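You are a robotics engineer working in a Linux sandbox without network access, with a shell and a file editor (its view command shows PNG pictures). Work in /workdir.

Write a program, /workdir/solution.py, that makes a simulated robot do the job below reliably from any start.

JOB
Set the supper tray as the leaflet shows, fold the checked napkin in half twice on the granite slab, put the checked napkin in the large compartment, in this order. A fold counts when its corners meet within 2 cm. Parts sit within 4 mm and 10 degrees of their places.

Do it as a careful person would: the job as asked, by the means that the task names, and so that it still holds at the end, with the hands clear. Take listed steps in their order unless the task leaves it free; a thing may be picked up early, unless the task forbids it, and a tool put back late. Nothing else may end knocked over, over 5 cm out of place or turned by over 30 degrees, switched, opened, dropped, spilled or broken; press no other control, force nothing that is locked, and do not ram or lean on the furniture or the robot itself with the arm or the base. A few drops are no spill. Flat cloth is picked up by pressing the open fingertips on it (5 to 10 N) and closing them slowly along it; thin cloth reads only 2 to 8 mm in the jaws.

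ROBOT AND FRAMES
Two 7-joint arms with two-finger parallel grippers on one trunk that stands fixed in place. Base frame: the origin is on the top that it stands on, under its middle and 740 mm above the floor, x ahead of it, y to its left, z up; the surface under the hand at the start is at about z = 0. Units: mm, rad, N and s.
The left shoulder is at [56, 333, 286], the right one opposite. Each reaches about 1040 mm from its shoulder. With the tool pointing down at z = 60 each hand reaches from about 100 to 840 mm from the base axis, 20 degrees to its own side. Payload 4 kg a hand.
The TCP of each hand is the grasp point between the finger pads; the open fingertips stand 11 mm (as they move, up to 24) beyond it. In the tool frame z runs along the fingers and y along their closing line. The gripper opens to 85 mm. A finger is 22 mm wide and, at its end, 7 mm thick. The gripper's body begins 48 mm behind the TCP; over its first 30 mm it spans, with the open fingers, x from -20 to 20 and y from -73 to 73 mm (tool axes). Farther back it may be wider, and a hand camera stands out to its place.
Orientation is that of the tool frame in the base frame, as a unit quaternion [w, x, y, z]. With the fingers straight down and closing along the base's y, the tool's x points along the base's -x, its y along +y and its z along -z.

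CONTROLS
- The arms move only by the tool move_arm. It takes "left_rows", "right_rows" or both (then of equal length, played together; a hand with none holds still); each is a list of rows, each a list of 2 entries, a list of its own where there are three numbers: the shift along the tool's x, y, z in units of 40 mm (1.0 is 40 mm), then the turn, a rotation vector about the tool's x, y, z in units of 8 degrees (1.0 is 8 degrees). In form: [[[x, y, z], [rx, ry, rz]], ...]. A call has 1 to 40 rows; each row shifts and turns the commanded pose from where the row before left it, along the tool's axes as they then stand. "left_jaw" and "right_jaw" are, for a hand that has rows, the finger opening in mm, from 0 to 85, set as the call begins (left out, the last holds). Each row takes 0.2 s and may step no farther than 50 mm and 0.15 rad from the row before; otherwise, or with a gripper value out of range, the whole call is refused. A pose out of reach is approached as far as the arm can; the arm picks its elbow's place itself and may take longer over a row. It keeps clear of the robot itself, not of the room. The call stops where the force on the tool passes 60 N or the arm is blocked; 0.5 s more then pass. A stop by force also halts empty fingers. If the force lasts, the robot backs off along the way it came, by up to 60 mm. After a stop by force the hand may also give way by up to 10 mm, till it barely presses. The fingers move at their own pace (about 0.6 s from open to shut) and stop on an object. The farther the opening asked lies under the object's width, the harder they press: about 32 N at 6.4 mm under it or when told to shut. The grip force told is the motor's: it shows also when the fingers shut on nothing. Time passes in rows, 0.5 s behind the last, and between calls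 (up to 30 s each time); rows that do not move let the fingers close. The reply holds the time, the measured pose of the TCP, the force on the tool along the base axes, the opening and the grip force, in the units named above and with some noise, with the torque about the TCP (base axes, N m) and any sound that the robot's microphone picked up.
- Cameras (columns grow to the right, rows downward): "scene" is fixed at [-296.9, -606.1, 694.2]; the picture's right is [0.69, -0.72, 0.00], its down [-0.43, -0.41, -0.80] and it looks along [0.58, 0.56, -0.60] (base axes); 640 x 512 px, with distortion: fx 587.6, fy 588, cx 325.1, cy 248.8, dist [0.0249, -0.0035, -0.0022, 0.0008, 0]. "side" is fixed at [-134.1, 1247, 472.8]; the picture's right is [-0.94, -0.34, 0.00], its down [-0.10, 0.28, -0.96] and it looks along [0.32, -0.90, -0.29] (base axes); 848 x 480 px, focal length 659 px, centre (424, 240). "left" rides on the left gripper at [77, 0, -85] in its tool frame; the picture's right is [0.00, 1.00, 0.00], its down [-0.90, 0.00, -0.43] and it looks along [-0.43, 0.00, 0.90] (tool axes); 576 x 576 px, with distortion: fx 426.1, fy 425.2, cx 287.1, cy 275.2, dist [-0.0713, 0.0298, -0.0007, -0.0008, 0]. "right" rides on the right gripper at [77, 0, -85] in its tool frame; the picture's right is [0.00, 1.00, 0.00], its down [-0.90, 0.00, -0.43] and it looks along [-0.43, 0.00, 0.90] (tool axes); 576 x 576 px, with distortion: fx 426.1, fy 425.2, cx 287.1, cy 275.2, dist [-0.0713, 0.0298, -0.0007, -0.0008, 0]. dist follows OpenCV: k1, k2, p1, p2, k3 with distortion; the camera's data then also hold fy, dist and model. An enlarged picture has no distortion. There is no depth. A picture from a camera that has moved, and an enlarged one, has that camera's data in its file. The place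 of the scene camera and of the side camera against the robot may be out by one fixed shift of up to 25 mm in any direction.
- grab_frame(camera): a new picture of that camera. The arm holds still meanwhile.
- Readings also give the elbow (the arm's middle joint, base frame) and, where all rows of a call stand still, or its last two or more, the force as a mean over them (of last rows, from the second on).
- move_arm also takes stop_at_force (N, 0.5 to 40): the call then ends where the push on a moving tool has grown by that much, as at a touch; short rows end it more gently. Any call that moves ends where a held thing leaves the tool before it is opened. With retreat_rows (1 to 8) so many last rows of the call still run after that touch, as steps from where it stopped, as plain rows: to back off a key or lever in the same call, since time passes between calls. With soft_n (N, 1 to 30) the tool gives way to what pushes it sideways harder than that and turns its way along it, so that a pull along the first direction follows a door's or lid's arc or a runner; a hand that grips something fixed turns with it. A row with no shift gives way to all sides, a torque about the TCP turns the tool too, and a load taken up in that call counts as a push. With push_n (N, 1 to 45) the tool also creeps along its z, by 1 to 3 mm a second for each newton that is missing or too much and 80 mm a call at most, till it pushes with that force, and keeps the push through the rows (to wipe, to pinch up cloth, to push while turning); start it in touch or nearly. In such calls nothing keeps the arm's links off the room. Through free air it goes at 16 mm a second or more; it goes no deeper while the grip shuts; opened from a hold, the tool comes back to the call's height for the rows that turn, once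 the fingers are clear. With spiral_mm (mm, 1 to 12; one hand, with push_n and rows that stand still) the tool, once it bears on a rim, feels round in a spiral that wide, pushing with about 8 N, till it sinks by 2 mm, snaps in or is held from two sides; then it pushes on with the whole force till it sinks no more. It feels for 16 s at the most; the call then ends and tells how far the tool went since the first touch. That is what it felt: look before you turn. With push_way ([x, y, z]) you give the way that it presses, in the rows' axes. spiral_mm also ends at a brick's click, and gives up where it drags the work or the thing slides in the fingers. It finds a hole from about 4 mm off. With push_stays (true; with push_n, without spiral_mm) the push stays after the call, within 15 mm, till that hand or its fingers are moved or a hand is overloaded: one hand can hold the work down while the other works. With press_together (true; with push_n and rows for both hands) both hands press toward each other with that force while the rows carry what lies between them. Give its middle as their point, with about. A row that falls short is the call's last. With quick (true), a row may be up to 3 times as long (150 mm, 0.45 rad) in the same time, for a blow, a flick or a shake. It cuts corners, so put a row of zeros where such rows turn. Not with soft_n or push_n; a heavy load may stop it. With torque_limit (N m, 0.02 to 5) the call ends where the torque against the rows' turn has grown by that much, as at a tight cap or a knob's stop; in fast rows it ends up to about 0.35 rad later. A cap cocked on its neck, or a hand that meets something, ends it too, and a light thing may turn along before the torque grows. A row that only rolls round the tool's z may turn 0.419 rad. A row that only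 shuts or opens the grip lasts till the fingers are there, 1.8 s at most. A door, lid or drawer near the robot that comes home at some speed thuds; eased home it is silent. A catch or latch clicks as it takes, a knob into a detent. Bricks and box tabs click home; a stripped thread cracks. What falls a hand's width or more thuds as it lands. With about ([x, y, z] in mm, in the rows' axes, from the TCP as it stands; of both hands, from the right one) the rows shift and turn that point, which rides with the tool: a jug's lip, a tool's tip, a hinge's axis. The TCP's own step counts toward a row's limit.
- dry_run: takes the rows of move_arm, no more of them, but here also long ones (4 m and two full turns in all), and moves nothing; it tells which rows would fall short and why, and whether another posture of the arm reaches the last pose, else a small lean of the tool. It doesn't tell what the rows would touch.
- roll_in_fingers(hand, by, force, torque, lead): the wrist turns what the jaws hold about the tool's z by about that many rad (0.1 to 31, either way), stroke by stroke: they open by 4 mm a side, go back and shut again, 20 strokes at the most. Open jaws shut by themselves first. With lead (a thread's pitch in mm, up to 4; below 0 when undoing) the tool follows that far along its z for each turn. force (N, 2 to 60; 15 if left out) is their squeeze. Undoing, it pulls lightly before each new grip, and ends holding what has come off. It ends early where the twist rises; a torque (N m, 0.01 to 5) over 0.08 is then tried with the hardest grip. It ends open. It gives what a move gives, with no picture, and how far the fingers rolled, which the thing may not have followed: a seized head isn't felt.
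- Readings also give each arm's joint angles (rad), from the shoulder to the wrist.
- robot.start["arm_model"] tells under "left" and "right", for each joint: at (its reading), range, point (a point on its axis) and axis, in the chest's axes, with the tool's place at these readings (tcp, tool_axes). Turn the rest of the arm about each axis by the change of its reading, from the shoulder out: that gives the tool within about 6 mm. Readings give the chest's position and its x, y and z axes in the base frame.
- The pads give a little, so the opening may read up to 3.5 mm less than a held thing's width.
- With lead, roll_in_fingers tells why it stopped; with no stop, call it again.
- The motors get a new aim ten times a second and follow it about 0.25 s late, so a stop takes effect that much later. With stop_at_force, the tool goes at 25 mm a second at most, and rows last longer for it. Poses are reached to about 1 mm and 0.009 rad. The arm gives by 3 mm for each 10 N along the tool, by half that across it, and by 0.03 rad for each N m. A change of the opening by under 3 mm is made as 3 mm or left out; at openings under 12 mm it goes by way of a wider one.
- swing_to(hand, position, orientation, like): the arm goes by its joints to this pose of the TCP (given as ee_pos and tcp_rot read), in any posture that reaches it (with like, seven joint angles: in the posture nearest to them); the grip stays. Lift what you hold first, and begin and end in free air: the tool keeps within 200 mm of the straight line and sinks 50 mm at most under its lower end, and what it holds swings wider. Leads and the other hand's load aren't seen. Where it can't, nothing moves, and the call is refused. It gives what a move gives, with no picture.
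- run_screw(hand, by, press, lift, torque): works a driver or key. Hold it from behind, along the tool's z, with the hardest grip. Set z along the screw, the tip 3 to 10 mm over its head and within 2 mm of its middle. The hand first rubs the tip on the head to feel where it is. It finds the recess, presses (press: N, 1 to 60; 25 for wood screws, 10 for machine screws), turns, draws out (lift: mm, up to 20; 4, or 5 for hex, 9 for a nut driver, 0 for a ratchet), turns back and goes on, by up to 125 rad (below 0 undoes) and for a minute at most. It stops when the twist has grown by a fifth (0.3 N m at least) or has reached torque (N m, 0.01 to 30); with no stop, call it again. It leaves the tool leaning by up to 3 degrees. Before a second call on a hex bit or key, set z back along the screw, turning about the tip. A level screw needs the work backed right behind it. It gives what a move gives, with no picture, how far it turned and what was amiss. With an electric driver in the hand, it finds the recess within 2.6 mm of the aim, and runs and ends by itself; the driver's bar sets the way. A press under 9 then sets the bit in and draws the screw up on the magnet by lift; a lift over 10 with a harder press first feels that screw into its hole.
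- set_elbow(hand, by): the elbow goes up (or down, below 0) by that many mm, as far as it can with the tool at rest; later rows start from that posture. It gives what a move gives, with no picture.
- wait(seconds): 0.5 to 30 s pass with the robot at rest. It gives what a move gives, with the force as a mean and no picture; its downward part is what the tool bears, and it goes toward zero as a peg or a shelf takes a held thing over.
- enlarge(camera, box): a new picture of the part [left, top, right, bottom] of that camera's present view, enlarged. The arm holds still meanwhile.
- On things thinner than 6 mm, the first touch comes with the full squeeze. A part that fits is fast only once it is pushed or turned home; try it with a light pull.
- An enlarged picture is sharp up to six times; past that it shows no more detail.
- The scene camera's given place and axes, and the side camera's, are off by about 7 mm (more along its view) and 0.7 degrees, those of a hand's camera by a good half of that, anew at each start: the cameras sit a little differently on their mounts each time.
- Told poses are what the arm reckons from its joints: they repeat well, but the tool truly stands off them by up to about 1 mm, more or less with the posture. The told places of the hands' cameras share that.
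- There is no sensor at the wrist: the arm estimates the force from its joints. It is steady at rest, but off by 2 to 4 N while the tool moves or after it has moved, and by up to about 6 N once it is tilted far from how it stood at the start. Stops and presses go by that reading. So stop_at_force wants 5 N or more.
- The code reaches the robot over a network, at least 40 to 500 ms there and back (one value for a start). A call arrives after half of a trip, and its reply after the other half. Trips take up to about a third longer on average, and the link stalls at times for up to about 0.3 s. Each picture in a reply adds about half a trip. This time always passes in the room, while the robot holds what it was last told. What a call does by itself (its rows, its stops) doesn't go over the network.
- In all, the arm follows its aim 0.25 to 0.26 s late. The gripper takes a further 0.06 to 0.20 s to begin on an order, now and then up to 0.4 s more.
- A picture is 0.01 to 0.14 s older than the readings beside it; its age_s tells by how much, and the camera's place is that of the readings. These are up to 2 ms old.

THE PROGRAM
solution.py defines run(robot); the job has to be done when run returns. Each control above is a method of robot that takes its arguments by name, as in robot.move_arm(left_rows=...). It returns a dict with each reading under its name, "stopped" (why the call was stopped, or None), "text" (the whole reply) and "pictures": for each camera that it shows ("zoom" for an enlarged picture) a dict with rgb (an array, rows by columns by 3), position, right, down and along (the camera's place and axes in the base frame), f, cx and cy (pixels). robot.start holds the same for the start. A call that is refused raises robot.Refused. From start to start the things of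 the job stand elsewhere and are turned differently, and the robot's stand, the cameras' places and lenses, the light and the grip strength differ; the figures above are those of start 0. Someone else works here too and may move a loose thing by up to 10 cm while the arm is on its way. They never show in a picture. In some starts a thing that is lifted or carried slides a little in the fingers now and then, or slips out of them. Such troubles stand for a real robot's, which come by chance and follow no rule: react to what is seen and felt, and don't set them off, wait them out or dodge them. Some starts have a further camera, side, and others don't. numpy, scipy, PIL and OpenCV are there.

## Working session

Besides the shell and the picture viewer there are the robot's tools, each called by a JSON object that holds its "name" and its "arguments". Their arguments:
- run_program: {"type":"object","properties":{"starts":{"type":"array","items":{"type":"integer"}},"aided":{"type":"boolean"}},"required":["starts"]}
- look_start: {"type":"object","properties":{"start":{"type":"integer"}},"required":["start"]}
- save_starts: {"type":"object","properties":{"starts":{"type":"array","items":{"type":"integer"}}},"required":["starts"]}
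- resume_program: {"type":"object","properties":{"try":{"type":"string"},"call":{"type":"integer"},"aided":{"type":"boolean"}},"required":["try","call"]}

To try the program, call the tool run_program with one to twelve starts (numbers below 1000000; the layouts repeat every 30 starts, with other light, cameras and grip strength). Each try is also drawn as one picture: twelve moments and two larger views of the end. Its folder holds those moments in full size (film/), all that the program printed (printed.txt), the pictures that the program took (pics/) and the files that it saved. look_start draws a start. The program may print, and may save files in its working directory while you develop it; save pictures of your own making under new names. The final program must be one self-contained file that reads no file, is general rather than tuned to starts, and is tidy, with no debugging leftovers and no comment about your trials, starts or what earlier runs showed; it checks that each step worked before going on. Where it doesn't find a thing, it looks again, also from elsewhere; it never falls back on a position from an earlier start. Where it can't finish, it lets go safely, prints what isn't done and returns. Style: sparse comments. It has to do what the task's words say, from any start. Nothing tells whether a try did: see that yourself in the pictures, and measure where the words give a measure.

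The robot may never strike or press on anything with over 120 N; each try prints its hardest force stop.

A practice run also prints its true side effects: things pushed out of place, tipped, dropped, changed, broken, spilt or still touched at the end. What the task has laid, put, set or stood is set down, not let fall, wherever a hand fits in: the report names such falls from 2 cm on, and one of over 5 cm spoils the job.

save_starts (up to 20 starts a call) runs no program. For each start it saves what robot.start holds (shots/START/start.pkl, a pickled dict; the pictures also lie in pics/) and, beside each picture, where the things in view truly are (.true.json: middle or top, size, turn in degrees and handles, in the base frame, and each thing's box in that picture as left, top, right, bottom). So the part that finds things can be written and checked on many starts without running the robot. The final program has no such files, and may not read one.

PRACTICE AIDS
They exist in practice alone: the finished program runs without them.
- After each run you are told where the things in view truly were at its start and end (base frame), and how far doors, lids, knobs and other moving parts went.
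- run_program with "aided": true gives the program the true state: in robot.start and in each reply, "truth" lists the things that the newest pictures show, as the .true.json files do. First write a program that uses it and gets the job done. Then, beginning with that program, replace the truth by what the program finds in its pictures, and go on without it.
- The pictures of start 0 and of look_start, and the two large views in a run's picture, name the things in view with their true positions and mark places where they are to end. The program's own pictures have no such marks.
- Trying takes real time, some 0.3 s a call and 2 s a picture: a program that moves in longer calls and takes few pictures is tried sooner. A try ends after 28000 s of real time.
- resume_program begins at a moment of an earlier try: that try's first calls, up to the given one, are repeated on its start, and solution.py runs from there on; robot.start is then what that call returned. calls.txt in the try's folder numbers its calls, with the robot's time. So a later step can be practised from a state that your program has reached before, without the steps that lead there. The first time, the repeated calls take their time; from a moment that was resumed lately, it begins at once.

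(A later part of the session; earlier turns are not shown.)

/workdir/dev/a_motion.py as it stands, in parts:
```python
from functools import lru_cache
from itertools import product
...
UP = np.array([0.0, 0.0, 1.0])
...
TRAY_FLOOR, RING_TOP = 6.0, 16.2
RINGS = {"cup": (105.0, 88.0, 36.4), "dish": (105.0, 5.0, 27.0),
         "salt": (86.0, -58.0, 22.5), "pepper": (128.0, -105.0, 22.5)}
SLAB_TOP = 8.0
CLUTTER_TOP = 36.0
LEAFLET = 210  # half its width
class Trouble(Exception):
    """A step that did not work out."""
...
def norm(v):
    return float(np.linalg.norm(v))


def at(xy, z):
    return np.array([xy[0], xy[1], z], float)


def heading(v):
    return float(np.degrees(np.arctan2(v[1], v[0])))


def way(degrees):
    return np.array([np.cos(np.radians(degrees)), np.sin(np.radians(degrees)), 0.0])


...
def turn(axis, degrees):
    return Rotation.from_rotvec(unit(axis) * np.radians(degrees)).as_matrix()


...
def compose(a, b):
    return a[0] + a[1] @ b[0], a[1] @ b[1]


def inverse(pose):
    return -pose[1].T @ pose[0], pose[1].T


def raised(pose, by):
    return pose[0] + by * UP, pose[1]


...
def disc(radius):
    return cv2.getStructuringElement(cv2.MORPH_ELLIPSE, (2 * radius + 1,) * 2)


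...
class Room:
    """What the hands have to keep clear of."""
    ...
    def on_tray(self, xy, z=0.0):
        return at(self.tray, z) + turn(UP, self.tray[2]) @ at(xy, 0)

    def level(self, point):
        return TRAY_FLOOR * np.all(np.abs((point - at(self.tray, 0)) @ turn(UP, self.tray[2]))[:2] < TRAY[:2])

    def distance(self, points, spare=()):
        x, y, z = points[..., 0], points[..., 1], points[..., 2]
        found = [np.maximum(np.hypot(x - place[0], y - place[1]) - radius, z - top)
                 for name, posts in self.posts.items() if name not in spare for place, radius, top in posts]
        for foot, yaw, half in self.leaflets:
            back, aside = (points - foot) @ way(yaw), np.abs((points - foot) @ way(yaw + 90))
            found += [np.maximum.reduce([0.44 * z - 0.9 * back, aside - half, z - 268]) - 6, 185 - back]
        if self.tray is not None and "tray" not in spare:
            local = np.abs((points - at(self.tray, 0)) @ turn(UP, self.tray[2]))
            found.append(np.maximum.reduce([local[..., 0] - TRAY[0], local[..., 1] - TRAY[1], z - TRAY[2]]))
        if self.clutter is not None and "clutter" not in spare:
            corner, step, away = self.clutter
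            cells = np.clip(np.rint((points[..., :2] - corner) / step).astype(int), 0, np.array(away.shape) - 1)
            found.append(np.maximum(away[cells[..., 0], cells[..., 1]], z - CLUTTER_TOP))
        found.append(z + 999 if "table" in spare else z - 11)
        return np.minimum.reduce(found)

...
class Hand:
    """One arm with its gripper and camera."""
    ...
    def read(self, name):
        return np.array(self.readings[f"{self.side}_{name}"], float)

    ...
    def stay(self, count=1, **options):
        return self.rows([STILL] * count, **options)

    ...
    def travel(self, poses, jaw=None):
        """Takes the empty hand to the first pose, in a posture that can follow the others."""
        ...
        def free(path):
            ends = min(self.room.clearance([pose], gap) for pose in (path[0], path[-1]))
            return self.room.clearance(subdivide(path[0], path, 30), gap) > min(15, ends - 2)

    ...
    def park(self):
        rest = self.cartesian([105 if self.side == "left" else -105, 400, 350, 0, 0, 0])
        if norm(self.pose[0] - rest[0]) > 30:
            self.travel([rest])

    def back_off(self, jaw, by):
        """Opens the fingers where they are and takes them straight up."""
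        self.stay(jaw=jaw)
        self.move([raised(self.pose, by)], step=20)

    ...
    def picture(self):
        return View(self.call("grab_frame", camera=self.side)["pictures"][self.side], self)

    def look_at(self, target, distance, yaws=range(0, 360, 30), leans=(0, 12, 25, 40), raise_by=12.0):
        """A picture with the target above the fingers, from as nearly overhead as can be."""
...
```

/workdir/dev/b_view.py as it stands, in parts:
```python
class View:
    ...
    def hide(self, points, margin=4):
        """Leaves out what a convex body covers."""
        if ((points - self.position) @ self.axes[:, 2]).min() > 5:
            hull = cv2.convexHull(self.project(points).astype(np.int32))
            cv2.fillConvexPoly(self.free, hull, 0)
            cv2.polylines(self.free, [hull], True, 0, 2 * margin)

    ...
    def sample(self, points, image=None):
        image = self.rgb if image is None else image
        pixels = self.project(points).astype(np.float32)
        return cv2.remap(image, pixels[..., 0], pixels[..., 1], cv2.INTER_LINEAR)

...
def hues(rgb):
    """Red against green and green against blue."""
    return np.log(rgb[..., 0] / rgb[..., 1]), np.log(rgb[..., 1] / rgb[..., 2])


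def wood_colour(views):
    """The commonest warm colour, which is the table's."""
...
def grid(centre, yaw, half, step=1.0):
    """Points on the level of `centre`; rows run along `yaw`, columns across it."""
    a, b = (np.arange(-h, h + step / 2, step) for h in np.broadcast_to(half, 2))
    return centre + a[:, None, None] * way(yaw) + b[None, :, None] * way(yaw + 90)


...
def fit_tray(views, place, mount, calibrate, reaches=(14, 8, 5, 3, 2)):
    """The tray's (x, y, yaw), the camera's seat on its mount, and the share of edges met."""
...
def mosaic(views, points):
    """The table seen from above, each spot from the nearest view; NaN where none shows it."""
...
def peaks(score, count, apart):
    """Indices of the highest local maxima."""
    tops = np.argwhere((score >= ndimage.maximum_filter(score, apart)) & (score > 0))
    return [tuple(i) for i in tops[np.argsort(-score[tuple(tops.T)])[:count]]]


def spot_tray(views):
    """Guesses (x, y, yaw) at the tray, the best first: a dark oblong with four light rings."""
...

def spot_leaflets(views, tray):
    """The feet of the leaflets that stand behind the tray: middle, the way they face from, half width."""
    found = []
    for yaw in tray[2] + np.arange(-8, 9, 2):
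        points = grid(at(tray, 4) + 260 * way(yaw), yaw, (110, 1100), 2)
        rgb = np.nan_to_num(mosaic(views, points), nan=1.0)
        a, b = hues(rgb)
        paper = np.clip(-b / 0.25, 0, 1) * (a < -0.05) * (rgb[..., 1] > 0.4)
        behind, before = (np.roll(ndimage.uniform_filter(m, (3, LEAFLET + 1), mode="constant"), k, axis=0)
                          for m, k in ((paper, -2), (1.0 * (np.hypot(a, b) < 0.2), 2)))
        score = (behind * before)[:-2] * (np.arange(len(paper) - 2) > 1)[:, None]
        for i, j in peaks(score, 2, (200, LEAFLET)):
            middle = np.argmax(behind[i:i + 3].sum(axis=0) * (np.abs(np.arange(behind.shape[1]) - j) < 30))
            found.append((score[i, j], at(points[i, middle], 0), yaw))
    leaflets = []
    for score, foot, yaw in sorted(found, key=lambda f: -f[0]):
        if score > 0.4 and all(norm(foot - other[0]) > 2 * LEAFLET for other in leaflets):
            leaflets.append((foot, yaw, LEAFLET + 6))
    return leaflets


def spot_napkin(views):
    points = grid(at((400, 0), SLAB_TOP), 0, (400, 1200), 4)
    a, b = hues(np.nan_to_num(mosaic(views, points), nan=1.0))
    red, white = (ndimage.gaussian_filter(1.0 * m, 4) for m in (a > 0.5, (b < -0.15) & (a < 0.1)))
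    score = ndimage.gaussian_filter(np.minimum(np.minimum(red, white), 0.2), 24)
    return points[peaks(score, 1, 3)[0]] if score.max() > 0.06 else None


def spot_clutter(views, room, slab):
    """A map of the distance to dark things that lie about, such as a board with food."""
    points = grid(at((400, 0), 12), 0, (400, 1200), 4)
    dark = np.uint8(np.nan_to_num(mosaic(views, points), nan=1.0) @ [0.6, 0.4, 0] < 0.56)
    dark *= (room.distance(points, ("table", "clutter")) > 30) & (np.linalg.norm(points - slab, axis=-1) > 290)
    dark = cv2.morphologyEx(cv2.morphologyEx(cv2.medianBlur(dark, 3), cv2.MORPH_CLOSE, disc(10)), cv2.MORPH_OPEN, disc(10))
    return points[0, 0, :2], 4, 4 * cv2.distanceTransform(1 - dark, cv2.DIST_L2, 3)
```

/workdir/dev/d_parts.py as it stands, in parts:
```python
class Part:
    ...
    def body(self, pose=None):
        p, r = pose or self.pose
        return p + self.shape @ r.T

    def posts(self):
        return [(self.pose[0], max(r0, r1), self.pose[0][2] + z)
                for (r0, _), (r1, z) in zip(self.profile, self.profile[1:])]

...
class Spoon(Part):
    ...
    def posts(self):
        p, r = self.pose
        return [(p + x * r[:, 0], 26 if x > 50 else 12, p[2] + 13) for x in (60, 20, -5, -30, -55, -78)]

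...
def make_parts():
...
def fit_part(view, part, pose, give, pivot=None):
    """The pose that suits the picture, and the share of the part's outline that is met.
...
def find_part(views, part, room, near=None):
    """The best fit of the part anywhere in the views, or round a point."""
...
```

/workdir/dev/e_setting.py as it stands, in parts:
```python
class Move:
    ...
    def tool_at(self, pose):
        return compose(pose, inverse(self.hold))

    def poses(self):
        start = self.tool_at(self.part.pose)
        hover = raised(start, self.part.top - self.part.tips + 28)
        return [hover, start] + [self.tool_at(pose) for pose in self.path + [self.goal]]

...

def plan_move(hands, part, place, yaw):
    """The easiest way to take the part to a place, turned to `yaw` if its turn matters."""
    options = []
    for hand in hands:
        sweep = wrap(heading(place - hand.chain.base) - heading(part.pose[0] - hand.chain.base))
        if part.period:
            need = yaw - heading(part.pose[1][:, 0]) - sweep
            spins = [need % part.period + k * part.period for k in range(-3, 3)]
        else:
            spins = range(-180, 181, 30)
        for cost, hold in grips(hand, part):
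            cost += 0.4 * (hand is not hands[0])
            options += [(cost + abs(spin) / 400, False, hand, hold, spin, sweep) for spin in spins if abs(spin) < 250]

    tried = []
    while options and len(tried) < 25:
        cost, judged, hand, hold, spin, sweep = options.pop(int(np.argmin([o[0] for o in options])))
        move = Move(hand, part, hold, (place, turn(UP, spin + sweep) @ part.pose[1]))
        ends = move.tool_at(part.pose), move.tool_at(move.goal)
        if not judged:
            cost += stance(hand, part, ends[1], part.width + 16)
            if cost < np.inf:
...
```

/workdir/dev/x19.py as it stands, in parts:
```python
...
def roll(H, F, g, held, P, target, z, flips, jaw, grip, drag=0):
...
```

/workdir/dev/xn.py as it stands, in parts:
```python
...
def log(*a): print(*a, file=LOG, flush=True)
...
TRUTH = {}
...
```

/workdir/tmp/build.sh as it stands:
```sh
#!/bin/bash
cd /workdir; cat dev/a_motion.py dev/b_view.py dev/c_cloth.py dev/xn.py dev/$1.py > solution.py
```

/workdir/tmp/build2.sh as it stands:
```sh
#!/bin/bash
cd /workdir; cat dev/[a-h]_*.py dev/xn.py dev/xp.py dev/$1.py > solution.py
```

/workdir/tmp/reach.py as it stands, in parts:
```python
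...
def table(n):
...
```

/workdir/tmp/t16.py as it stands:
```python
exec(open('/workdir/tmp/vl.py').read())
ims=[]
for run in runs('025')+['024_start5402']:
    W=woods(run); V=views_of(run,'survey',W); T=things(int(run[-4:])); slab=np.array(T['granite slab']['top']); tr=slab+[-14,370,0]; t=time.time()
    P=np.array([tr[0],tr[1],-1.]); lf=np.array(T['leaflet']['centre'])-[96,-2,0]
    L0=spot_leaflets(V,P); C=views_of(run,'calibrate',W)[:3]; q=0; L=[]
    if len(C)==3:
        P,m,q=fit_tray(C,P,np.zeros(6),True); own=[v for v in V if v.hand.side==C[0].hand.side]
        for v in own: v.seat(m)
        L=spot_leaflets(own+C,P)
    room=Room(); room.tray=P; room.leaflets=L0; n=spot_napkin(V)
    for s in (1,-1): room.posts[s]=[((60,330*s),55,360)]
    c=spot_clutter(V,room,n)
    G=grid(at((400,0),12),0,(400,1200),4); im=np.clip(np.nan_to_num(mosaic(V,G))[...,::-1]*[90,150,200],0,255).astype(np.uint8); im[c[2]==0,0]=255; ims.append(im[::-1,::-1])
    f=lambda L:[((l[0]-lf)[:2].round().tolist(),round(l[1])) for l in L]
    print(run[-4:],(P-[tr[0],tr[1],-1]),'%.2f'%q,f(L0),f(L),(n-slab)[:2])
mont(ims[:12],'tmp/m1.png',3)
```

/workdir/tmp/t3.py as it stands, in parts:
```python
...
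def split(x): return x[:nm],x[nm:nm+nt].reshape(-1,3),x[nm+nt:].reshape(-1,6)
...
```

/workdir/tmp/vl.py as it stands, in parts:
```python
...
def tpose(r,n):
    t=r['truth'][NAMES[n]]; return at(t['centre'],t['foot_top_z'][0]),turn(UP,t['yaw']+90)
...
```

View /workdir/tmp/m1.png

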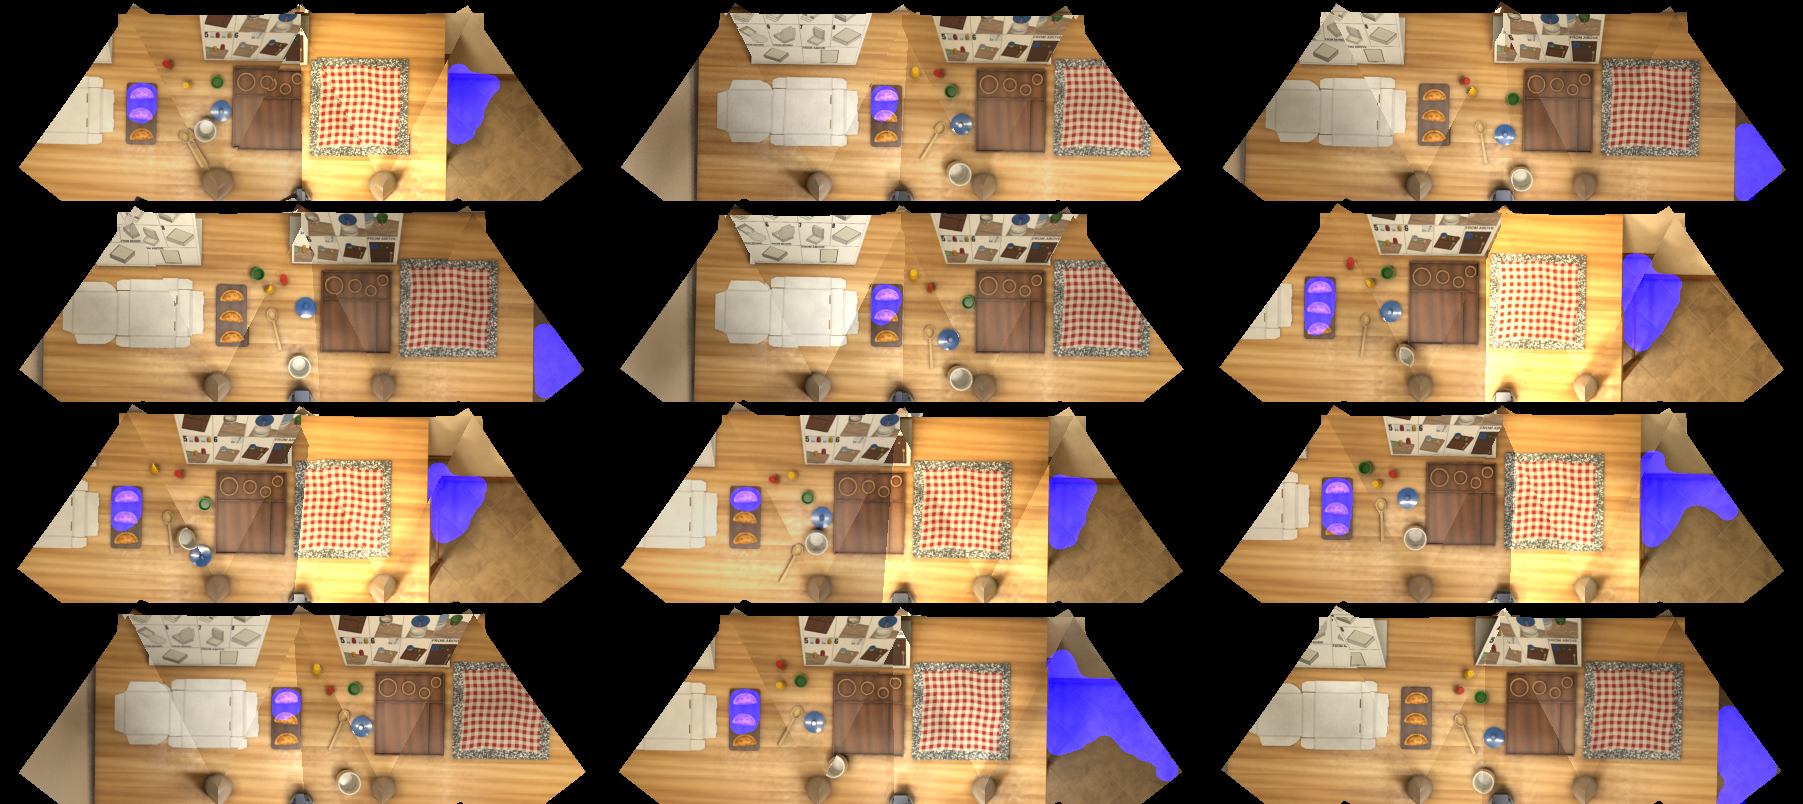

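```bash
cd /workdir; python - <<'EOF'
s=open('dev/b_view.py').read()
i=s.index('def spot_leaflets'); j=s.index('def spot_napkin')
s=s[:i]+'''def spot_leaflets(views, tray):
    """The feet of the leaflets that stand behind the tray: middle, the way they face from, half width."""
    found = []
    for yaw in tray[2] + np.arange(-8, 9, 2):
        points = grid(at(tray, 4) + 240 * way(yaw), yaw, (90, 1100), 2)
        rgb = np.nan_to_num(mosaic(views, points), nan=1.0)
        a, b = hues(rgb)
        paper = ndimage.minimum_filter(np.clip(-b / 0.25, 0, 1) * (a < -0.05) * (rgb[..., 1] > 0.4), (1, 7))
        bare = np.hypot(a, b) < 0.2
        foot = np.roll(ndimage.uniform_filter(paper, (3, 7)), -2, axis=0) * ndimage.maximum_filter(
            np.roll(bare, 3, axis=0), (5, 1))
        score = ndimage.uniform_filter(foot, (1, LEAFLET + 1), mode="constant")
        score[:5] = score[-3:] = 0
        score *= ndimage.uniform_filter(np.roll(1.0 * bare, 2, axis=0), (3, LEAFLET + 1)) ** 0.3
        found += [(score[i], at(points[i], 0), yaw) for i in peaks(score, 2, (200, LEAFLET))]
    leaflets = []
    for score, foot, yaw in sorted(found, key=lambda f: -f[0]):
        if score > 0.45 and all(norm(foot - other[0]) > 2 * LEAFLET for other in leaflets):
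            leaflets.append((foot, yaw, LEAFLET + 8))
    return leaflets


'''+s[j:]
i=s.index('def spot_clutter')
s=s[:i]+'''def spot_clutter(views, room, slab):
    """A map of the distance to other things that lie about, such as a board with food."""
    points = grid(at((400, 0), 12), 0, (400, 1200), 4)
    odd = np.uint8(np.hypot(*hues(np.nan_to_num(mosaic(views, points), nan=1.0))) > 0.17)
    odd *= (room.distance(points, ("table", "clutter")) > 30) & (np.linalg.norm(points - slab, axis=-1) > 290)
    odd = cv2.morphologyEx(cv2.morphologyEx(cv2.medianBlur(odd, 3), cv2.MORPH_CLOSE, disc(5)), cv2.MORPH_OPEN, disc(11))
    return points[0, 0, :2], 4, 4 * cv2.distanceTransform(1 - odd, cv2.DIST_L2, 3)
'''
s=s.replace("ndimage.uniform_filter(np.roll(1.0 * bare, 2, axis=0), (3, LEAFLET + 1)) ** 0.3","np.abs(ndimage.uniform_filter(np.roll(1.0 * bare, 2, axis=0), (3, LEAFLET + 1))) ** 0.3")
open('dev/b_view.py','w').write(s)
s=open('tmp/t16.py').read()
s=s.replace("    c=spot_clutter","    for p in make_parts(): p.pose=tpose(V[-1].rec,p.name); room.posts[p.name]=p.posts()\n    c=spot_clutter")
open('tmp/t16.py','w').write(s)
EOF
python tmp/t16.py
```

```text
5430 [0. 0. 0.] 0.00 [([11.0, 38.0], -1)] [] [9. 4.]
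5431 [0.1 0.1 0.1] 0.99 [([-5.0, 779.0], -1), ([12.0, -6.0], -1)] [([2.0, -1.0], -1)] [-7. 14.]
5433 [ 0.4  0.6 -0. ] 1.00 [([-3.0, 780.0], -1), ([-0.0, -0.0], -1)] [([2.0, -2.0], -1)] [ 5. -7.]
5434 [1.1 0.1 0.5] 1.00 [([-4.0, -0.0], -1), ([-3.0, 782.0], 1)] [([2.0, 1.0], 0)] [ 5. -7.]
5436 [0. 0. 0.] 0.00 [([2.0, 783.0], -1), ([-0.0, 3.0], -1)] [] [-7. 18.]
5437 [ 0.6 -0.2  0.2] 0.98 [([-3.0, 1.0], -1)] [([1.0, -1.0], -1)] [ -2. -10.]
5440 [ 0.6 -1.  -0.2] 1.00 [([-2.0, 1.0], -1)] [([3.0, -3.0], -1)] [5. 1.]
5441 [0.6 0.6 0.1] 0.86 [([0.0, 1.0], 1)] [([2.0, -1.0], -1)] [ 5. -4.]
5443 [0.5 0.8 0.4] 0.98 [([-1.0, 1.0], -1)] [([1.0, 1.0], -1)] [ -2. -11.]
5444 [-0.4  1.1  0.2] 0.99 [([1.0, 781.0], -1), ([-4.0, 7.0], -1)] [([1.0, 0.0], -1)] [-3. 10.]
5451 [0. 0. 0.] 0.00 [([-2.0, 1.0], -1)] [] [ 5. -4.]
5453 [ 0.   1.1 -0.3] 0.98 [([4.0, -1.0], -1), ([-5.0, 729.0], -1)] [([2.0, -1.0], -1)] [ 5. -5.]
5402 [-1.  -0.   0.5] 1.00 [([-4.0, 3.0], -1), ([-9.0, 781.0], -1)] [([0.0, 0.0], -1), ([-6.0, 782.0], -1)] [-11. -11.]
```

View /workdir/tmp/m1.png

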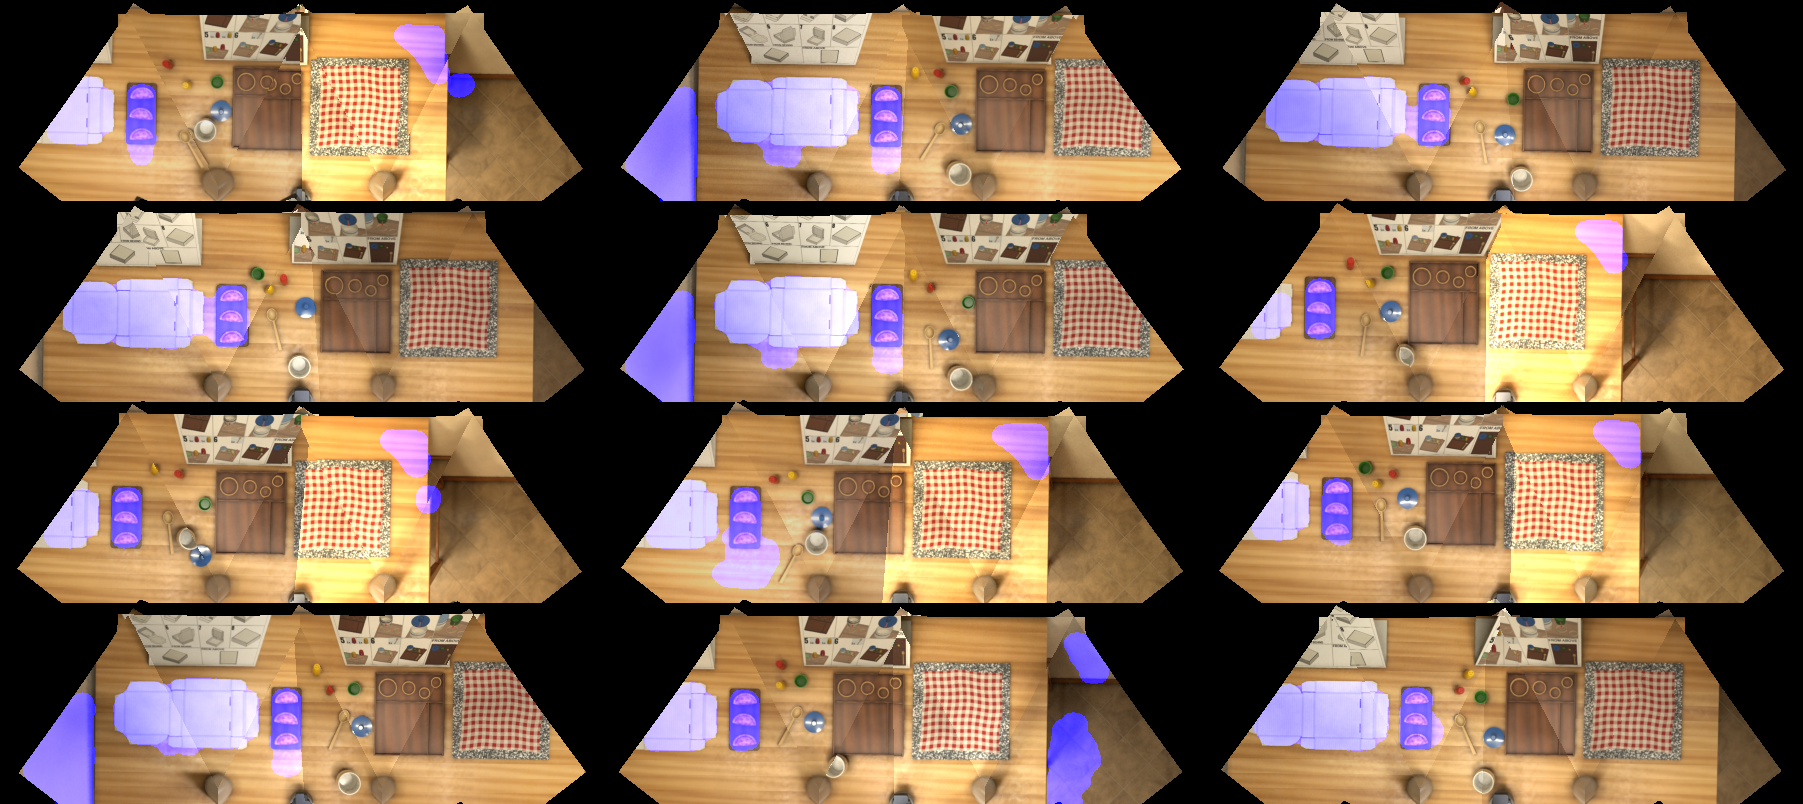

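```bash
cd /workdir; python - <<'EOF'
s=open('dev/b_view.py').read()
s=s.replace('''    odd = np.uint8(np.hypot(*hues(np.nan_to_num(mosaic(views, points), nan=1.0))) > 0.17)
''','''    rgb = np.nan_to_num(mosaic(views, points), nan=1.0)
    odd = np.uint8((np.hypot(*hues(rgb)) > 0.17) & (np.minimum(rgb[..., 1], rgb[..., 2]) < 0.8))
''')
s=s.replace('''def spot_leaflets(views, tray):
    """The feet of the leaflets that stand behind the tray: middle, the way they face from, half width."""
    found = []''','''def spot_leaflets(views, tray, known=()):
    """The feet of the leaflets that stand behind the tray: the middle and the way they face from."""
    found = [(0.46, *leaflet) for leaflet in known]''').replace("leaflets.append((foot, yaw, LEAFLET + 8))","leaflets.append((foot, yaw))")
open('dev/b_view.py','w').write(s)
s=open('dev/a_motion.py').read()
s=s.replace("for foot, yaw, half in self.leaflets:","for foot, yaw in self.leaflets:").replace("aside - half,","aside - LEAFLET - 6,")
s=s.replace('''SLAB_TOP = 8.0
''','''SPOON_PLACE = (-61.0, -107.0)
COMPARTMENT = (-56.0, 31.0)
SLAB_TOP = 8.0
''')
open('dev/a_motion.py','w').write(s)
s=open('dev/e_setting.py').read()
s=s.replace('''def plan_move(hands, part, place, yaw):
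    """The easiest way to take the part to a place, turned to `yaw` if its turn matters."""''','''def plan_move(hands, part, place, yaw, shunned=()):
    """The easiest way to take the part to a place, turned to `yaw` if its turn matters."""''')
s=s.replace('''            cost += 0.4 * (hand is not hands[0])
''','''            cost += 0.4 * (hand is not hands[0])
            cost += sum(np.trace(part.pose[1] @ hold[1].T @ r.T) > 2.2 for h, r in shunned if h is hand)
''')
s=s.replace('''        return [hover, start] + [self.tool_at(pose) for pose in self.path + [self.goal]]''','''        return [hover, start] + [self.tool_at(pose) for pose in self.path + [self.goal]]''')
open('dev/e_setting.py','w').write(s)
EOF
cat > dev/f_table.py <<'EOF'


class Table:
    """The two hands and what is known of the things on the table."""

    def __init__(self, robot):
        self.room, readings = Room(), dict(robot.start)
        self.hands = [Hand(robot, readings, self.room, side) for side in ("left", "right")]
        self.parts = make_parts()
        self.slab = None

    def nearest(self, point):
        return sorted(self.hands, key=lambda hand: norm((hand.chain.base - point)[:2]))

    def use(self, hand):
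        """Parks the other hand; at first use, learns from the tray how the camera sits."""
        for other in self.hands:
            if other is not hand:
                other.park()
        if self.room.tray is None or hand.calibrated:
            return []
        middle = at(self.room.tray, 12)
        views = [hand.look_at(middle, 440, heading(hand.chain.base - middle) + turned + np.arange(-40, 41, 20), raise_by=6)
                 for turned in (-80, 0, 80)]
        place, mount, share = fit_tray([self.bare(view) for view in views], self.room.tray, hand.mount, True)
        if share < 0.5:
            raise Trouble("the tray doesn't show where it was seen")
        self.room.tray, hand.mount, hand.calibrated = place, mount, True
        return views

    def bare(self, view):
        """The view without the parts on the tray."""
        view = copy(view)
        view.free = view.free.copy()
        for part in self.parts:
            if part.pose and self.room.level(part.pose[0]):
                view.hide(part.body())
        return view

    def overview(self, offset=0):
        views = []
        for hand in self.hands:
            for other in self.hands:
                if other is not hand:
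                    other.park()
            for bearing in offset + np.array([-55, 0, 55]):
                with suppress(Trouble):
                    views.append(hand.look_at(at(hand.chain.base + 370 * way(bearing), 0), 620, [bearing + 180], raise_by=6))
            if hand.wood is None and any(view.hand is hand for view in views):
                hand.wood = wood_colour([view for view in views if view.hand is hand])
        return views

    def survey(self, offset):
        """Finds the tray, the leaflets, the napkin and the parts from high above."""
        room = self.room
        room.posts["unseen"] = [((400, 0), 2000, 280)]
        views = self.overview(offset)
        del room.posts["unseen"]
        fits = [fit_tray([min(views, key=lambda view: norm(view.position - at(guess, 0)))], guess, np.zeros(6), False)
                for guess in spot_tray(views)[:3]]
        room.tray = max(fits, key=lambda fit: fit[2])[0]
        room.leaflets, self.slab = spot_leaflets(views, room.tray), spot_napkin(views)
        if self.slab is None or not room.leaflets:
            raise Trouble("the napkin or the leaflet wasn't found")
        self.hands = self.nearest(room.on_tray((0, 100)))
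        views += self.use(self.hands[0])
        for view in views:
            view.seat(view.hand.mount)
        room.leaflets = spot_leaflets([view for view in views if view.hand.calibrated], room.tray, room.leaflets)
        for part in self.parts:
            self.search(part, views)
        room.clutter = spot_clutter(views, room, self.slab)

    def note(self, part, pose):
        part.pose = pose
        self.room.posts[part.name] = part.posts()

    def search(self, part, views):
        pose, share = find_part(views, part, self.room)
        if share < 0.5:
            raise Trouble(f"the {part.name} wasn't found")
        self.note(part, pose)

    def notice(self, view, part, sought=True):
        """Brings the part's pose up to date; False if the picture doesn't show it."""
        if not sought and view.sample(part.body()[None], view.free).mean() < 0.9:
            return False
        pose, share = fit_part(view, part, part.pose, (4, 4, 0, 0, 0, 3))
        if share < 0.75:
            other = find_part([view], part, self.room, part.pose[0])
            pose, share = other if other[1] > max(share, 0.55 if sought else 0.7) else (pose, share)
        if share < 0.8 and sought:
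            other = fit_part(view, part, pose, (4, 4, 4, 5, 5, 3))
            pose, share = other if other[1] > share + 0.15 else (pose, share)
        if share > 0.55:
            self.note(part, part.turned(view, pose))
        return share > 0.55

    def look_for(self, part):
        """Looks at the part from above, and farther round if it has gone."""
        hand = self.hands[0] if norm(part.pose[0] - self.hands[0].chain.base) < 700 else self.nearest(part.pose[0])[0]
        self.use(hand)
        for distance in (330, 480, None, 330):
            if distance is None:
                self.search(part, self.overview(12))
                self.use(hand)
                continue
            view = hand.look_at(part.pose[0], distance)
            for other in self.parts:
                if other is not part and not other.placed:
                    self.notice(view, other, sought=False)
            if self.notice(view, part):
                return
        raise Trouble(f"the {part.name} wasn't found")

    def see_tray(self, hand, view):
        """Brings the tray's place up to date from a near picture."""
        place, _, share = fit_tray([self.bare(view)], self.room.tray, hand.mount, False, (12, 7, 4, 3))
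        if share > 0.4 and norm((place - self.room.tray)[:2]) < 6 and abs(place[2] - self.room.tray[2]) < 2:
            return place
        return self.room.tray

    def place_of(self, part, tray=None):
        if part.under:
            return self.parts[0].pose[0] + (self.parts[0].top - 7) * UP
        tray = self.room.tray if tray is None else tray
        spot = RINGS[part.name][:2] if part.name in RINGS else SPOON_PLACE
        return at(tray, TRAY_FLOOR) + turn(UP, tray[2]) @ at(spot, 0)

    def take(self, move):
        """Grips the part as planned; False if it has moved or the fingers missed it."""
        hand, part, planned = move.hand, move.part, move.part.pose
        hand.travel(move.poses(), jaw=part.opening)
        for _ in range(3):
            before = part.pose
            if not self.notice(hand.picture(), part) or apart(part.pose, planned, part.period) > 9:
                return False
            if apart(part.pose, before, part.period) < 2.5:
                break
        hover, grasp = move.poses()[:2]
        before = part.pose
        hand.move([hover])
        if not hand.move([grasp], step=5, stop_at_force=8):
            pose, share = fit_part(hand.picture(), part, before, (4, 4, 0, 0, 0, 2))
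            if share > 0.4 and apart(pose, before, None) < 5:
                hand.stay(jaw=0)
                if abs(hand.gap - part.width) < 4.5:
                    return True
                hand.stay(jaw=part.opening)
        hand.move([hover], step=20)
        return False

    def put(self, move):
        """Carries the part to its place and seats it; False if it slipped out or doesn't sit."""
        hand, part = move.hand, move.part
        lost = hand.move(move.poses()[2:-1], step=25) or hand.gap < part.width - 4
        part.pose = compose(hand.pose, move.hold)
        if lost:
            self.note(part, (at(part.pose[0], self.room.level(part.pose[0])), part.pose[1]))
            hand.back_off(part.opening, 70)
            return False
        view = hand.picture()
        give = (4, 1, 1.5 if part.name == "spoon" else 4, 1, 3 if part.rim else 1.5, 1)
        pose, share = fit_part(view, part, part.pose, give, hand.pose)
        if share > 0.4:
            part.pose, move.hold = pose, compose(inverse(hand.pose), pose)
        tray = self.see_tray(hand, view)
        seat = move.tool_at((self.place_of(part, tray), move.goal[1]))
        hand.move([raised(seat, 15)], step=10, settle=1)
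        hand.move([raised(seat, -5)], step=2, stop_at_force=6)
        if hand.pose[0][2] - seat[0][2] > 2 and part.name != "spoon":
            hand.stay(3, push_n=9, spiral_mm=3, push_way=(hand.pose[1].T @ -UP).tolist())
        high = hand.pose[0][2] - seat[0][2]
        self.note(part, (self.place_of(part, tray), move.goal[1]))
        hand.back_off(part.width + 16, part.top - part.tips + 28)
        hand.stay(jaw=part.opening)
        return self.sits(hand, part, high)

    def sits(self, hand, part, high=0.0):
        view = hand.picture()
        pose, share = fit_part(view, part, part.pose, (4, 4, 0.3, 3, 3, 3))
        if share < 0.5:
            return False
        pose = part.turned(view, pose)
        self.note(part, pose)
        off = norm((pose[0] - self.place_of(part, self.see_tray(hand, view)))[:2])
        lean = np.degrees(np.arccos(min(pose[1][2, 2], 1)))
        twist = (heading(pose[1][:, 0]) - self.room.tray[2] + 60) % 120 - 60 if part.period else 0
        return off < 2.8 and lean < 3.5 and abs(twist) < 6

    def set_part(self, part):
        shunned = []
        for attempt in range(10):
            move = None
            try:
                self.look_for(part)
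                move = plan_move(self.hands, part, self.place_of(part), self.room.tray[2], shunned)
                if move is None:
                    raise Trouble(f"no way to take the {part.name} to its place")
                self.use(move.hand)
                if self.take(move) and self.put(move):
                    part.placed = True
                    return
            except Trouble:
                if attempt >= 6:
                    raise
                self.room.clutter = self.room.clutter if move else None
                if move:
                    shunned.append((move.hand, move.tool_at(part.pose)[1]))
        raise Trouble(f"the {part.name} doesn't sit in its place")


def apart(a, b, period):
    """How far two poses of a part differ, with a degree of turn as a millimetre."""
    twist = abs((heading(a[1][:, 0]) - heading(b[1][:, 0]) + 180) % 360 - 180) if period == 360 else 0
    return max(norm(a[0] - b[0]), twist)
EOF
sed -i 's/^from functools import lru_cache/from contextlib import suppress\nfrom copy import copy\nfrom functools import lru_cache/' dev/a_motion.py
cat > dev/xp.py <<'EOF'
NAMES = dict(cup='soup cup', cover='soup cup cover', dish='relish dish', salt='salt pot', pepper='pepper pot', spoon='beech soup spoon')
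COUNT = [0]; LAST = {}; HELD = [None]; TAG = ['']
_logged2 = Hand.call
def tpose(n):
    t = TRUTH[NAMES[n]]; return at(t['centre'], t['foot_top_z'][0]), turn(UP, t['yaw'] + 90)
def _watch(self, control, **k):
    try: r = _logged2(self, control, **k)
    except self.robot.Refused as e: log('LOC refused', control, e); raise
    COUNT[0] += 1
    if r.get('stopped') and 'stop_at_force' not in k: log('LOC stopped', r['stopped'])
    if 'spiral_mm' in k: log('LOC spiral', [l for l in r['text'].split('\n') if 'spiral' in l or 'touch' in l or 'felt' in l])
    for n, t in TRUTH.items():
        if 'centre' not in t or n in ('empanada', 'checked napkin'): continue
        s = np.array([*t['centre'], t.get('yaw', 0), t.get('tilt', 0)], float)
        if HELD[0] and n == NAMES[HELD[0]]: pass
        elif n in LAST and (norm((s - LAST[n])[:3]) > 2.5 or s[4] - LAST[n][4] > 3): log('LOC moved', n, LAST[n], s, 'call', COUNT[0], control, self.pose[0])
        LAST[n] = s
    return r
Hand.call = _watch
_picture = Hand.picture
def _tagged(self):
    v = _picture(self)
    with open('views.pkl', 'ab') as f: pickle.dump(dict(tag=TAG[0], call=COUNT[0], side=self.side, pose=self.pose, gap=self.gap, mount=self.mount, wood=self.wood, truth=dict(TRUTH), tray=self.room.tray), f)
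    return v
Hand.picture = _tagged
def trace(owner, name, show=None, tag=True):
    f = getattr(owner, name) if owner else globals()[name]
    def g(*a, **k):
        old = TAG[0]; part = next((x for x in a if isinstance(x, Part)), None) or next((x.part for x in a if isinstance(x, Move)), None)
        if tag: TAG[0] = name + (' ' + part.name if part else '')
        if name == 'put': HELD[0] = part.name
        try: r = f(*a, **k)
        except Trouble as e: log('LOC trouble in', name, e); raise
        finally:
            TAG[0] = old
            if name == 'put': HELD[0] = None
        if show:
            text = show(r, part, *a)
            if text is not None: log('LOC', name, part.name if part else '', text, '#%d' % COUNT[0])
        return r
    setattr(owner, name, g) if owner else globals().__setitem__(name, g)
def err(part): return (part.pose[0] - tpose(part.name)[0]) if NAMES[part.name] in TRUTH else None
trace(Table, 'overview'); trace(Table, 'use', lambda r, p, T, h: (h.side, T.room.tray, h.mount) if r else None)
trace(Table, 'survey', lambda r, p, T, o: ([l[0] for l in T.room.leaflets], [(q.name, q.pose[0][:2]) for q in T.parts]))
trace(Table, 'look_for'); trace(Table, 'take', lambda r, p, T, m: None if r else (r, m.hand.gap, err(p))); trace(Table, 'put', lambda r, p, T, m: None if r else r)
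trace(Table, 'sits', lambda r, p, T, h, high=0: (r, 'high %.1f' % high, 'off', (p.pose[0] - T.place_of(p))[:2], 'lean', p.pose[1][:2, 2]*57, 'true', NAMES[p.name] in TRUTH and (tpose(p.name)[0] - T.place_of(p), TRUTH[NAMES[p.name]]['tilt'], TRUTH[NAMES[p.name]]['yaw'])))
trace(Table, 'see_tray', lambda r, p, T, h, v: r - T.room.tray if norm(r - T.room.tray) > 2.5 or norm(r - T.room.tray) == 0 else None, False)
trace(Table, 'notice', lambda r, p, T, v, q, sought=True: None if r or not sought else r, False); trace(Hand, 'travel', None, False)
trace(None, 'plan_move', lambda r, p, *a: None if r else 'none')
EOF
cat > dev/x22.py <<'EOF'
def run(robot):
    for x in robot.start.get('truth', []): TRUTH[x['name']] = x
    T = Table(robot); T.survey(0)
    for part in T.parts: T.set_part(part)
    TAG[0] = 'end'; T.hands[0].look_at(at(T.room.tray, 12), 440); log('LOC done', T.hands[0].readings['time'])
EOF
sed -i "s/trace(Table, 'notice', lambda r, p, T, v, q, sought=True: None if r or not sought else r, False); //" dev/xp.py
bash tmp/build2.sh x22; python -c "import solution"; rm -f log.txt
```

```text
(no output)
```

{"name": "run_program", "arguments": {"starts": [5460,5463], "aided": true}}

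```text
start 5460: the program crashed; ended at 124 s after 43 calls; force stops 0; side effects: none; picture: runs/026_start5460/film.png
truly, at the start (base frame, mm): soup cup middle [277.0, 378.0, 34.0], turned -109.0 degrees; soup cup cover middle [344.0, 318.0, 17.0], turned -93.0 degrees; salt pot middle [447.0, 454.0, 27.0], turned 125.0 degrees; pepper pot middle [530.0, 531.0, 27.0], turned -140.0 degrees; relish dish middle [460.0, 334.0, 16.0], turned -91.0 degrees; beech soup spoon middle [193.0, 418.0, 7.0], turned -59.0 degrees; checked napkin middle [371.0, -241.0, 8.0], its own corners [[209.0, -69.0, 9.0], [202.0, -392.0, 9.0], [525.0, -406.0, 9.0], [532.0, -82.0, 9.0]], 100% lying open; granite slab top [371.0, -240.0, 8.0], turned -91.0 degrees; large compartment top [301.0, 161.0, 6.0], turned -91.0 degrees; leaflet middle [646.0, 176.0, 133.0], turned -91.0 degrees; supper tray middle [357.0, 130.0, 9.0], turned -91.0 degrees; empanada middle [422.0, 624.0, 23.0], turned -88.0 degrees; empanada middle [340.0, 626.0, 23.0], turned -97.0 degrees; walnut board middle [340.0, 626.0, 6.0], turned -91.0 degrees
truly, at the end (base frame, mm): soup cup middle [464.0, 218.0, 40.0], turned -135.0 degrees; soup cup cover middle [344.0, 318.0, 17.0], turned -93.0 degrees; salt pot middle [447.0, 454.0, 27.0], turned 125.0 degrees; pepper pot middle [530.0, 531.0, 27.0], turned -140.0 degrees; relish dish middle [460.0, 334.0, 16.0], turned -91.0 degrees; beech soup spoon middle [193.0, 418.0, 7.0], turned -59.0 degrees; checked napkin middle [371.0, -241.0, 8.0], its own corners [[209.0, -69.0, 9.0], [202.0, -392.0, 9.0], [525.0, -406.0, 9.0], [532.0, -82.0, 9.0]], 100% lying open; granite slab top [371.0, -240.0, 8.0], turned -91.0 degrees; large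 compartment top [301.0, 161.0, 6.0], turned -91.0 degrees; leaflet middle [646.0, 176.0, 133.0], turned -91.0 degrees; supper tray middle [357.0, 130.0, 9.0], turned -91.0 degrees; empanada middle [422.0, 624.0, 23.0], turned -88.0 degrees; empanada middle [340.0, 626.0, 23.0], turned -97.0 degrees; walnut board middle [340.0, 626.0, 6.0], turned -91.0 degrees
truly, parts that move: white pizza box inner wall turns from 90 (shut) to 0 (open) degrees: 0 at the start, 0 to 0 on the way, 0 at the end; white pizza box wall top turns from 90 (shut) to 0 (open) degrees: -0 at the start, -0 to -0 on the way, -0 at the end
Traceback (most recent call last):
  File "solution.py", line 1400, in run
    for part in T.parts: T.set_part(part)
                         ~~~~~~~~~~^^^^^^
  File "solution.py", line 1202, in set_part
    if self.take(move) and self.put(move):
                           ~~~~~~~~^^^^^^
  File "solution.py", line 1379, in g
    try: r = f(*a, **k)
             ~^^^^^^^^^
  File "solution.py", line 1178, in put
    return self.sits(hand, part, high)
           ~~~~~~~~~^^^^^^^^^^^^^^^^^^
  File "solution.py", line 1385, in g
    text = show(r, part, *a)
TypeError: <lambda>() takes from 4 to 5 positional arguments but 6 were given

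start 5463: the program crashed; ended at 100 s after 34 calls; force stops 0; side effects: none; picture: runs/026_start5463/film.png
truly, at the start (base frame, mm): soup cup middle [98.0, -72.0, 34.0], turned -141.0 degrees; soup cup cover middle [260.0, -11.0, 17.0], turned -125.0 degrees; salt pot middle [429.0, 120.0, 27.0], turned 133.0 degrees; pepper pot middle [475.0, 150.0, 27.0], turned -144.0 degrees; relish dish middle [401.0, -43.0, 16.0], turned -117.0 degrees; beech soup spoon middle [228.0, 78.0, 7.0], turned -80.0 degrees; checked napkin middle [371.0, -594.0, 8.0], its own corners [[209.0, -422.0, 9.0], [202.0, -746.0, 9.0], [525.0, -759.0, 9.0], [532.0, -436.0, 9.0]], 100% lying open; granite slab top [371.0, -593.0, 8.0], turned -91.0 degrees; large compartment top [301.0, -192.0, 6.0], turned -91.0 degrees; supper tray middle [357.0, -223.0, 9.0], turned -91.0 degrees; leaflet middle [646.0, -178.0, 133.0], turned -91.0 degrees; empanada middle [422.0, 271.0, 23.0], turned -88.0 degrees; empanada middle [340.0, 272.0, 23.0], turned -97.0 degrees; walnut board middle [340.0, 272.0, 6.0], turned -91.0 degrees; empanada middle [258.0, 273.0, 23.0], turned -86.0 degrees
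truly, at the end (base frame, mm): soup cup middle [58.0, -105.0, 34.0], turned -145.0 degrees; soup cup cover middle [260.0, -11.0, 17.0], turned -125.0 degrees; salt pot middle [429.0, 120.0, 27.0], turned 133.0 degrees; pepper pot middle [475.0, 150.0, 27.0], turned -144.0 degrees; relish dish middle [401.0, -43.0, 16.0], turned -117.0 degrees; beech soup spoon middle [228.0, 78.0, 7.0], turned -80.0 degrees; checked napkin middle [371.0, -594.0, 8.0], its own corners [[209.0, -422.0, 9.0], [202.0, -746.0, 9.0], [525.0, -759.0, 9.0], [532.0, -436.0, 9.0]], 100% lying open; granite slab top [371.0, -593.0, 8.0], turned -91.0 degrees; large compartment top [301.0, -192.0, 6.0], turned -91.0 degrees
Traceback (most recent call last):
  File "solution.py", line 1400, in run
    for part in T.parts: T.set_part(part)
                         ~~~~~~~~~~^^^^^^
  File "solution.py", line 1197, in set_part
    self.look_for(part)
    ~~~~~~~~~~~~~^^^^^^
  File "solution.py", line 1379, in g
    try: r = f(*a, **k)
             ~^^^^^^^^^
  File "solution.py", line 1109, in look_for
    view = hand.look_at(part.pose[0], distance)
  File "solution.py", line 411, in look_at
    self.travel(best[1], jaw=85)
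    ~~~~~~~~~~~^^^^^^^^^^^^^^^^^
  File "solution.py", line 1379, in g
    try: r = f(*a, **k)
             ~^^^^^^^^^
  File "solution.py", line 370, in travel
    raise Trouble(f"the arm was stopped on its way: {stop}")
<run_path>.Trouble: the arm was stopped on its way: out of reach
```

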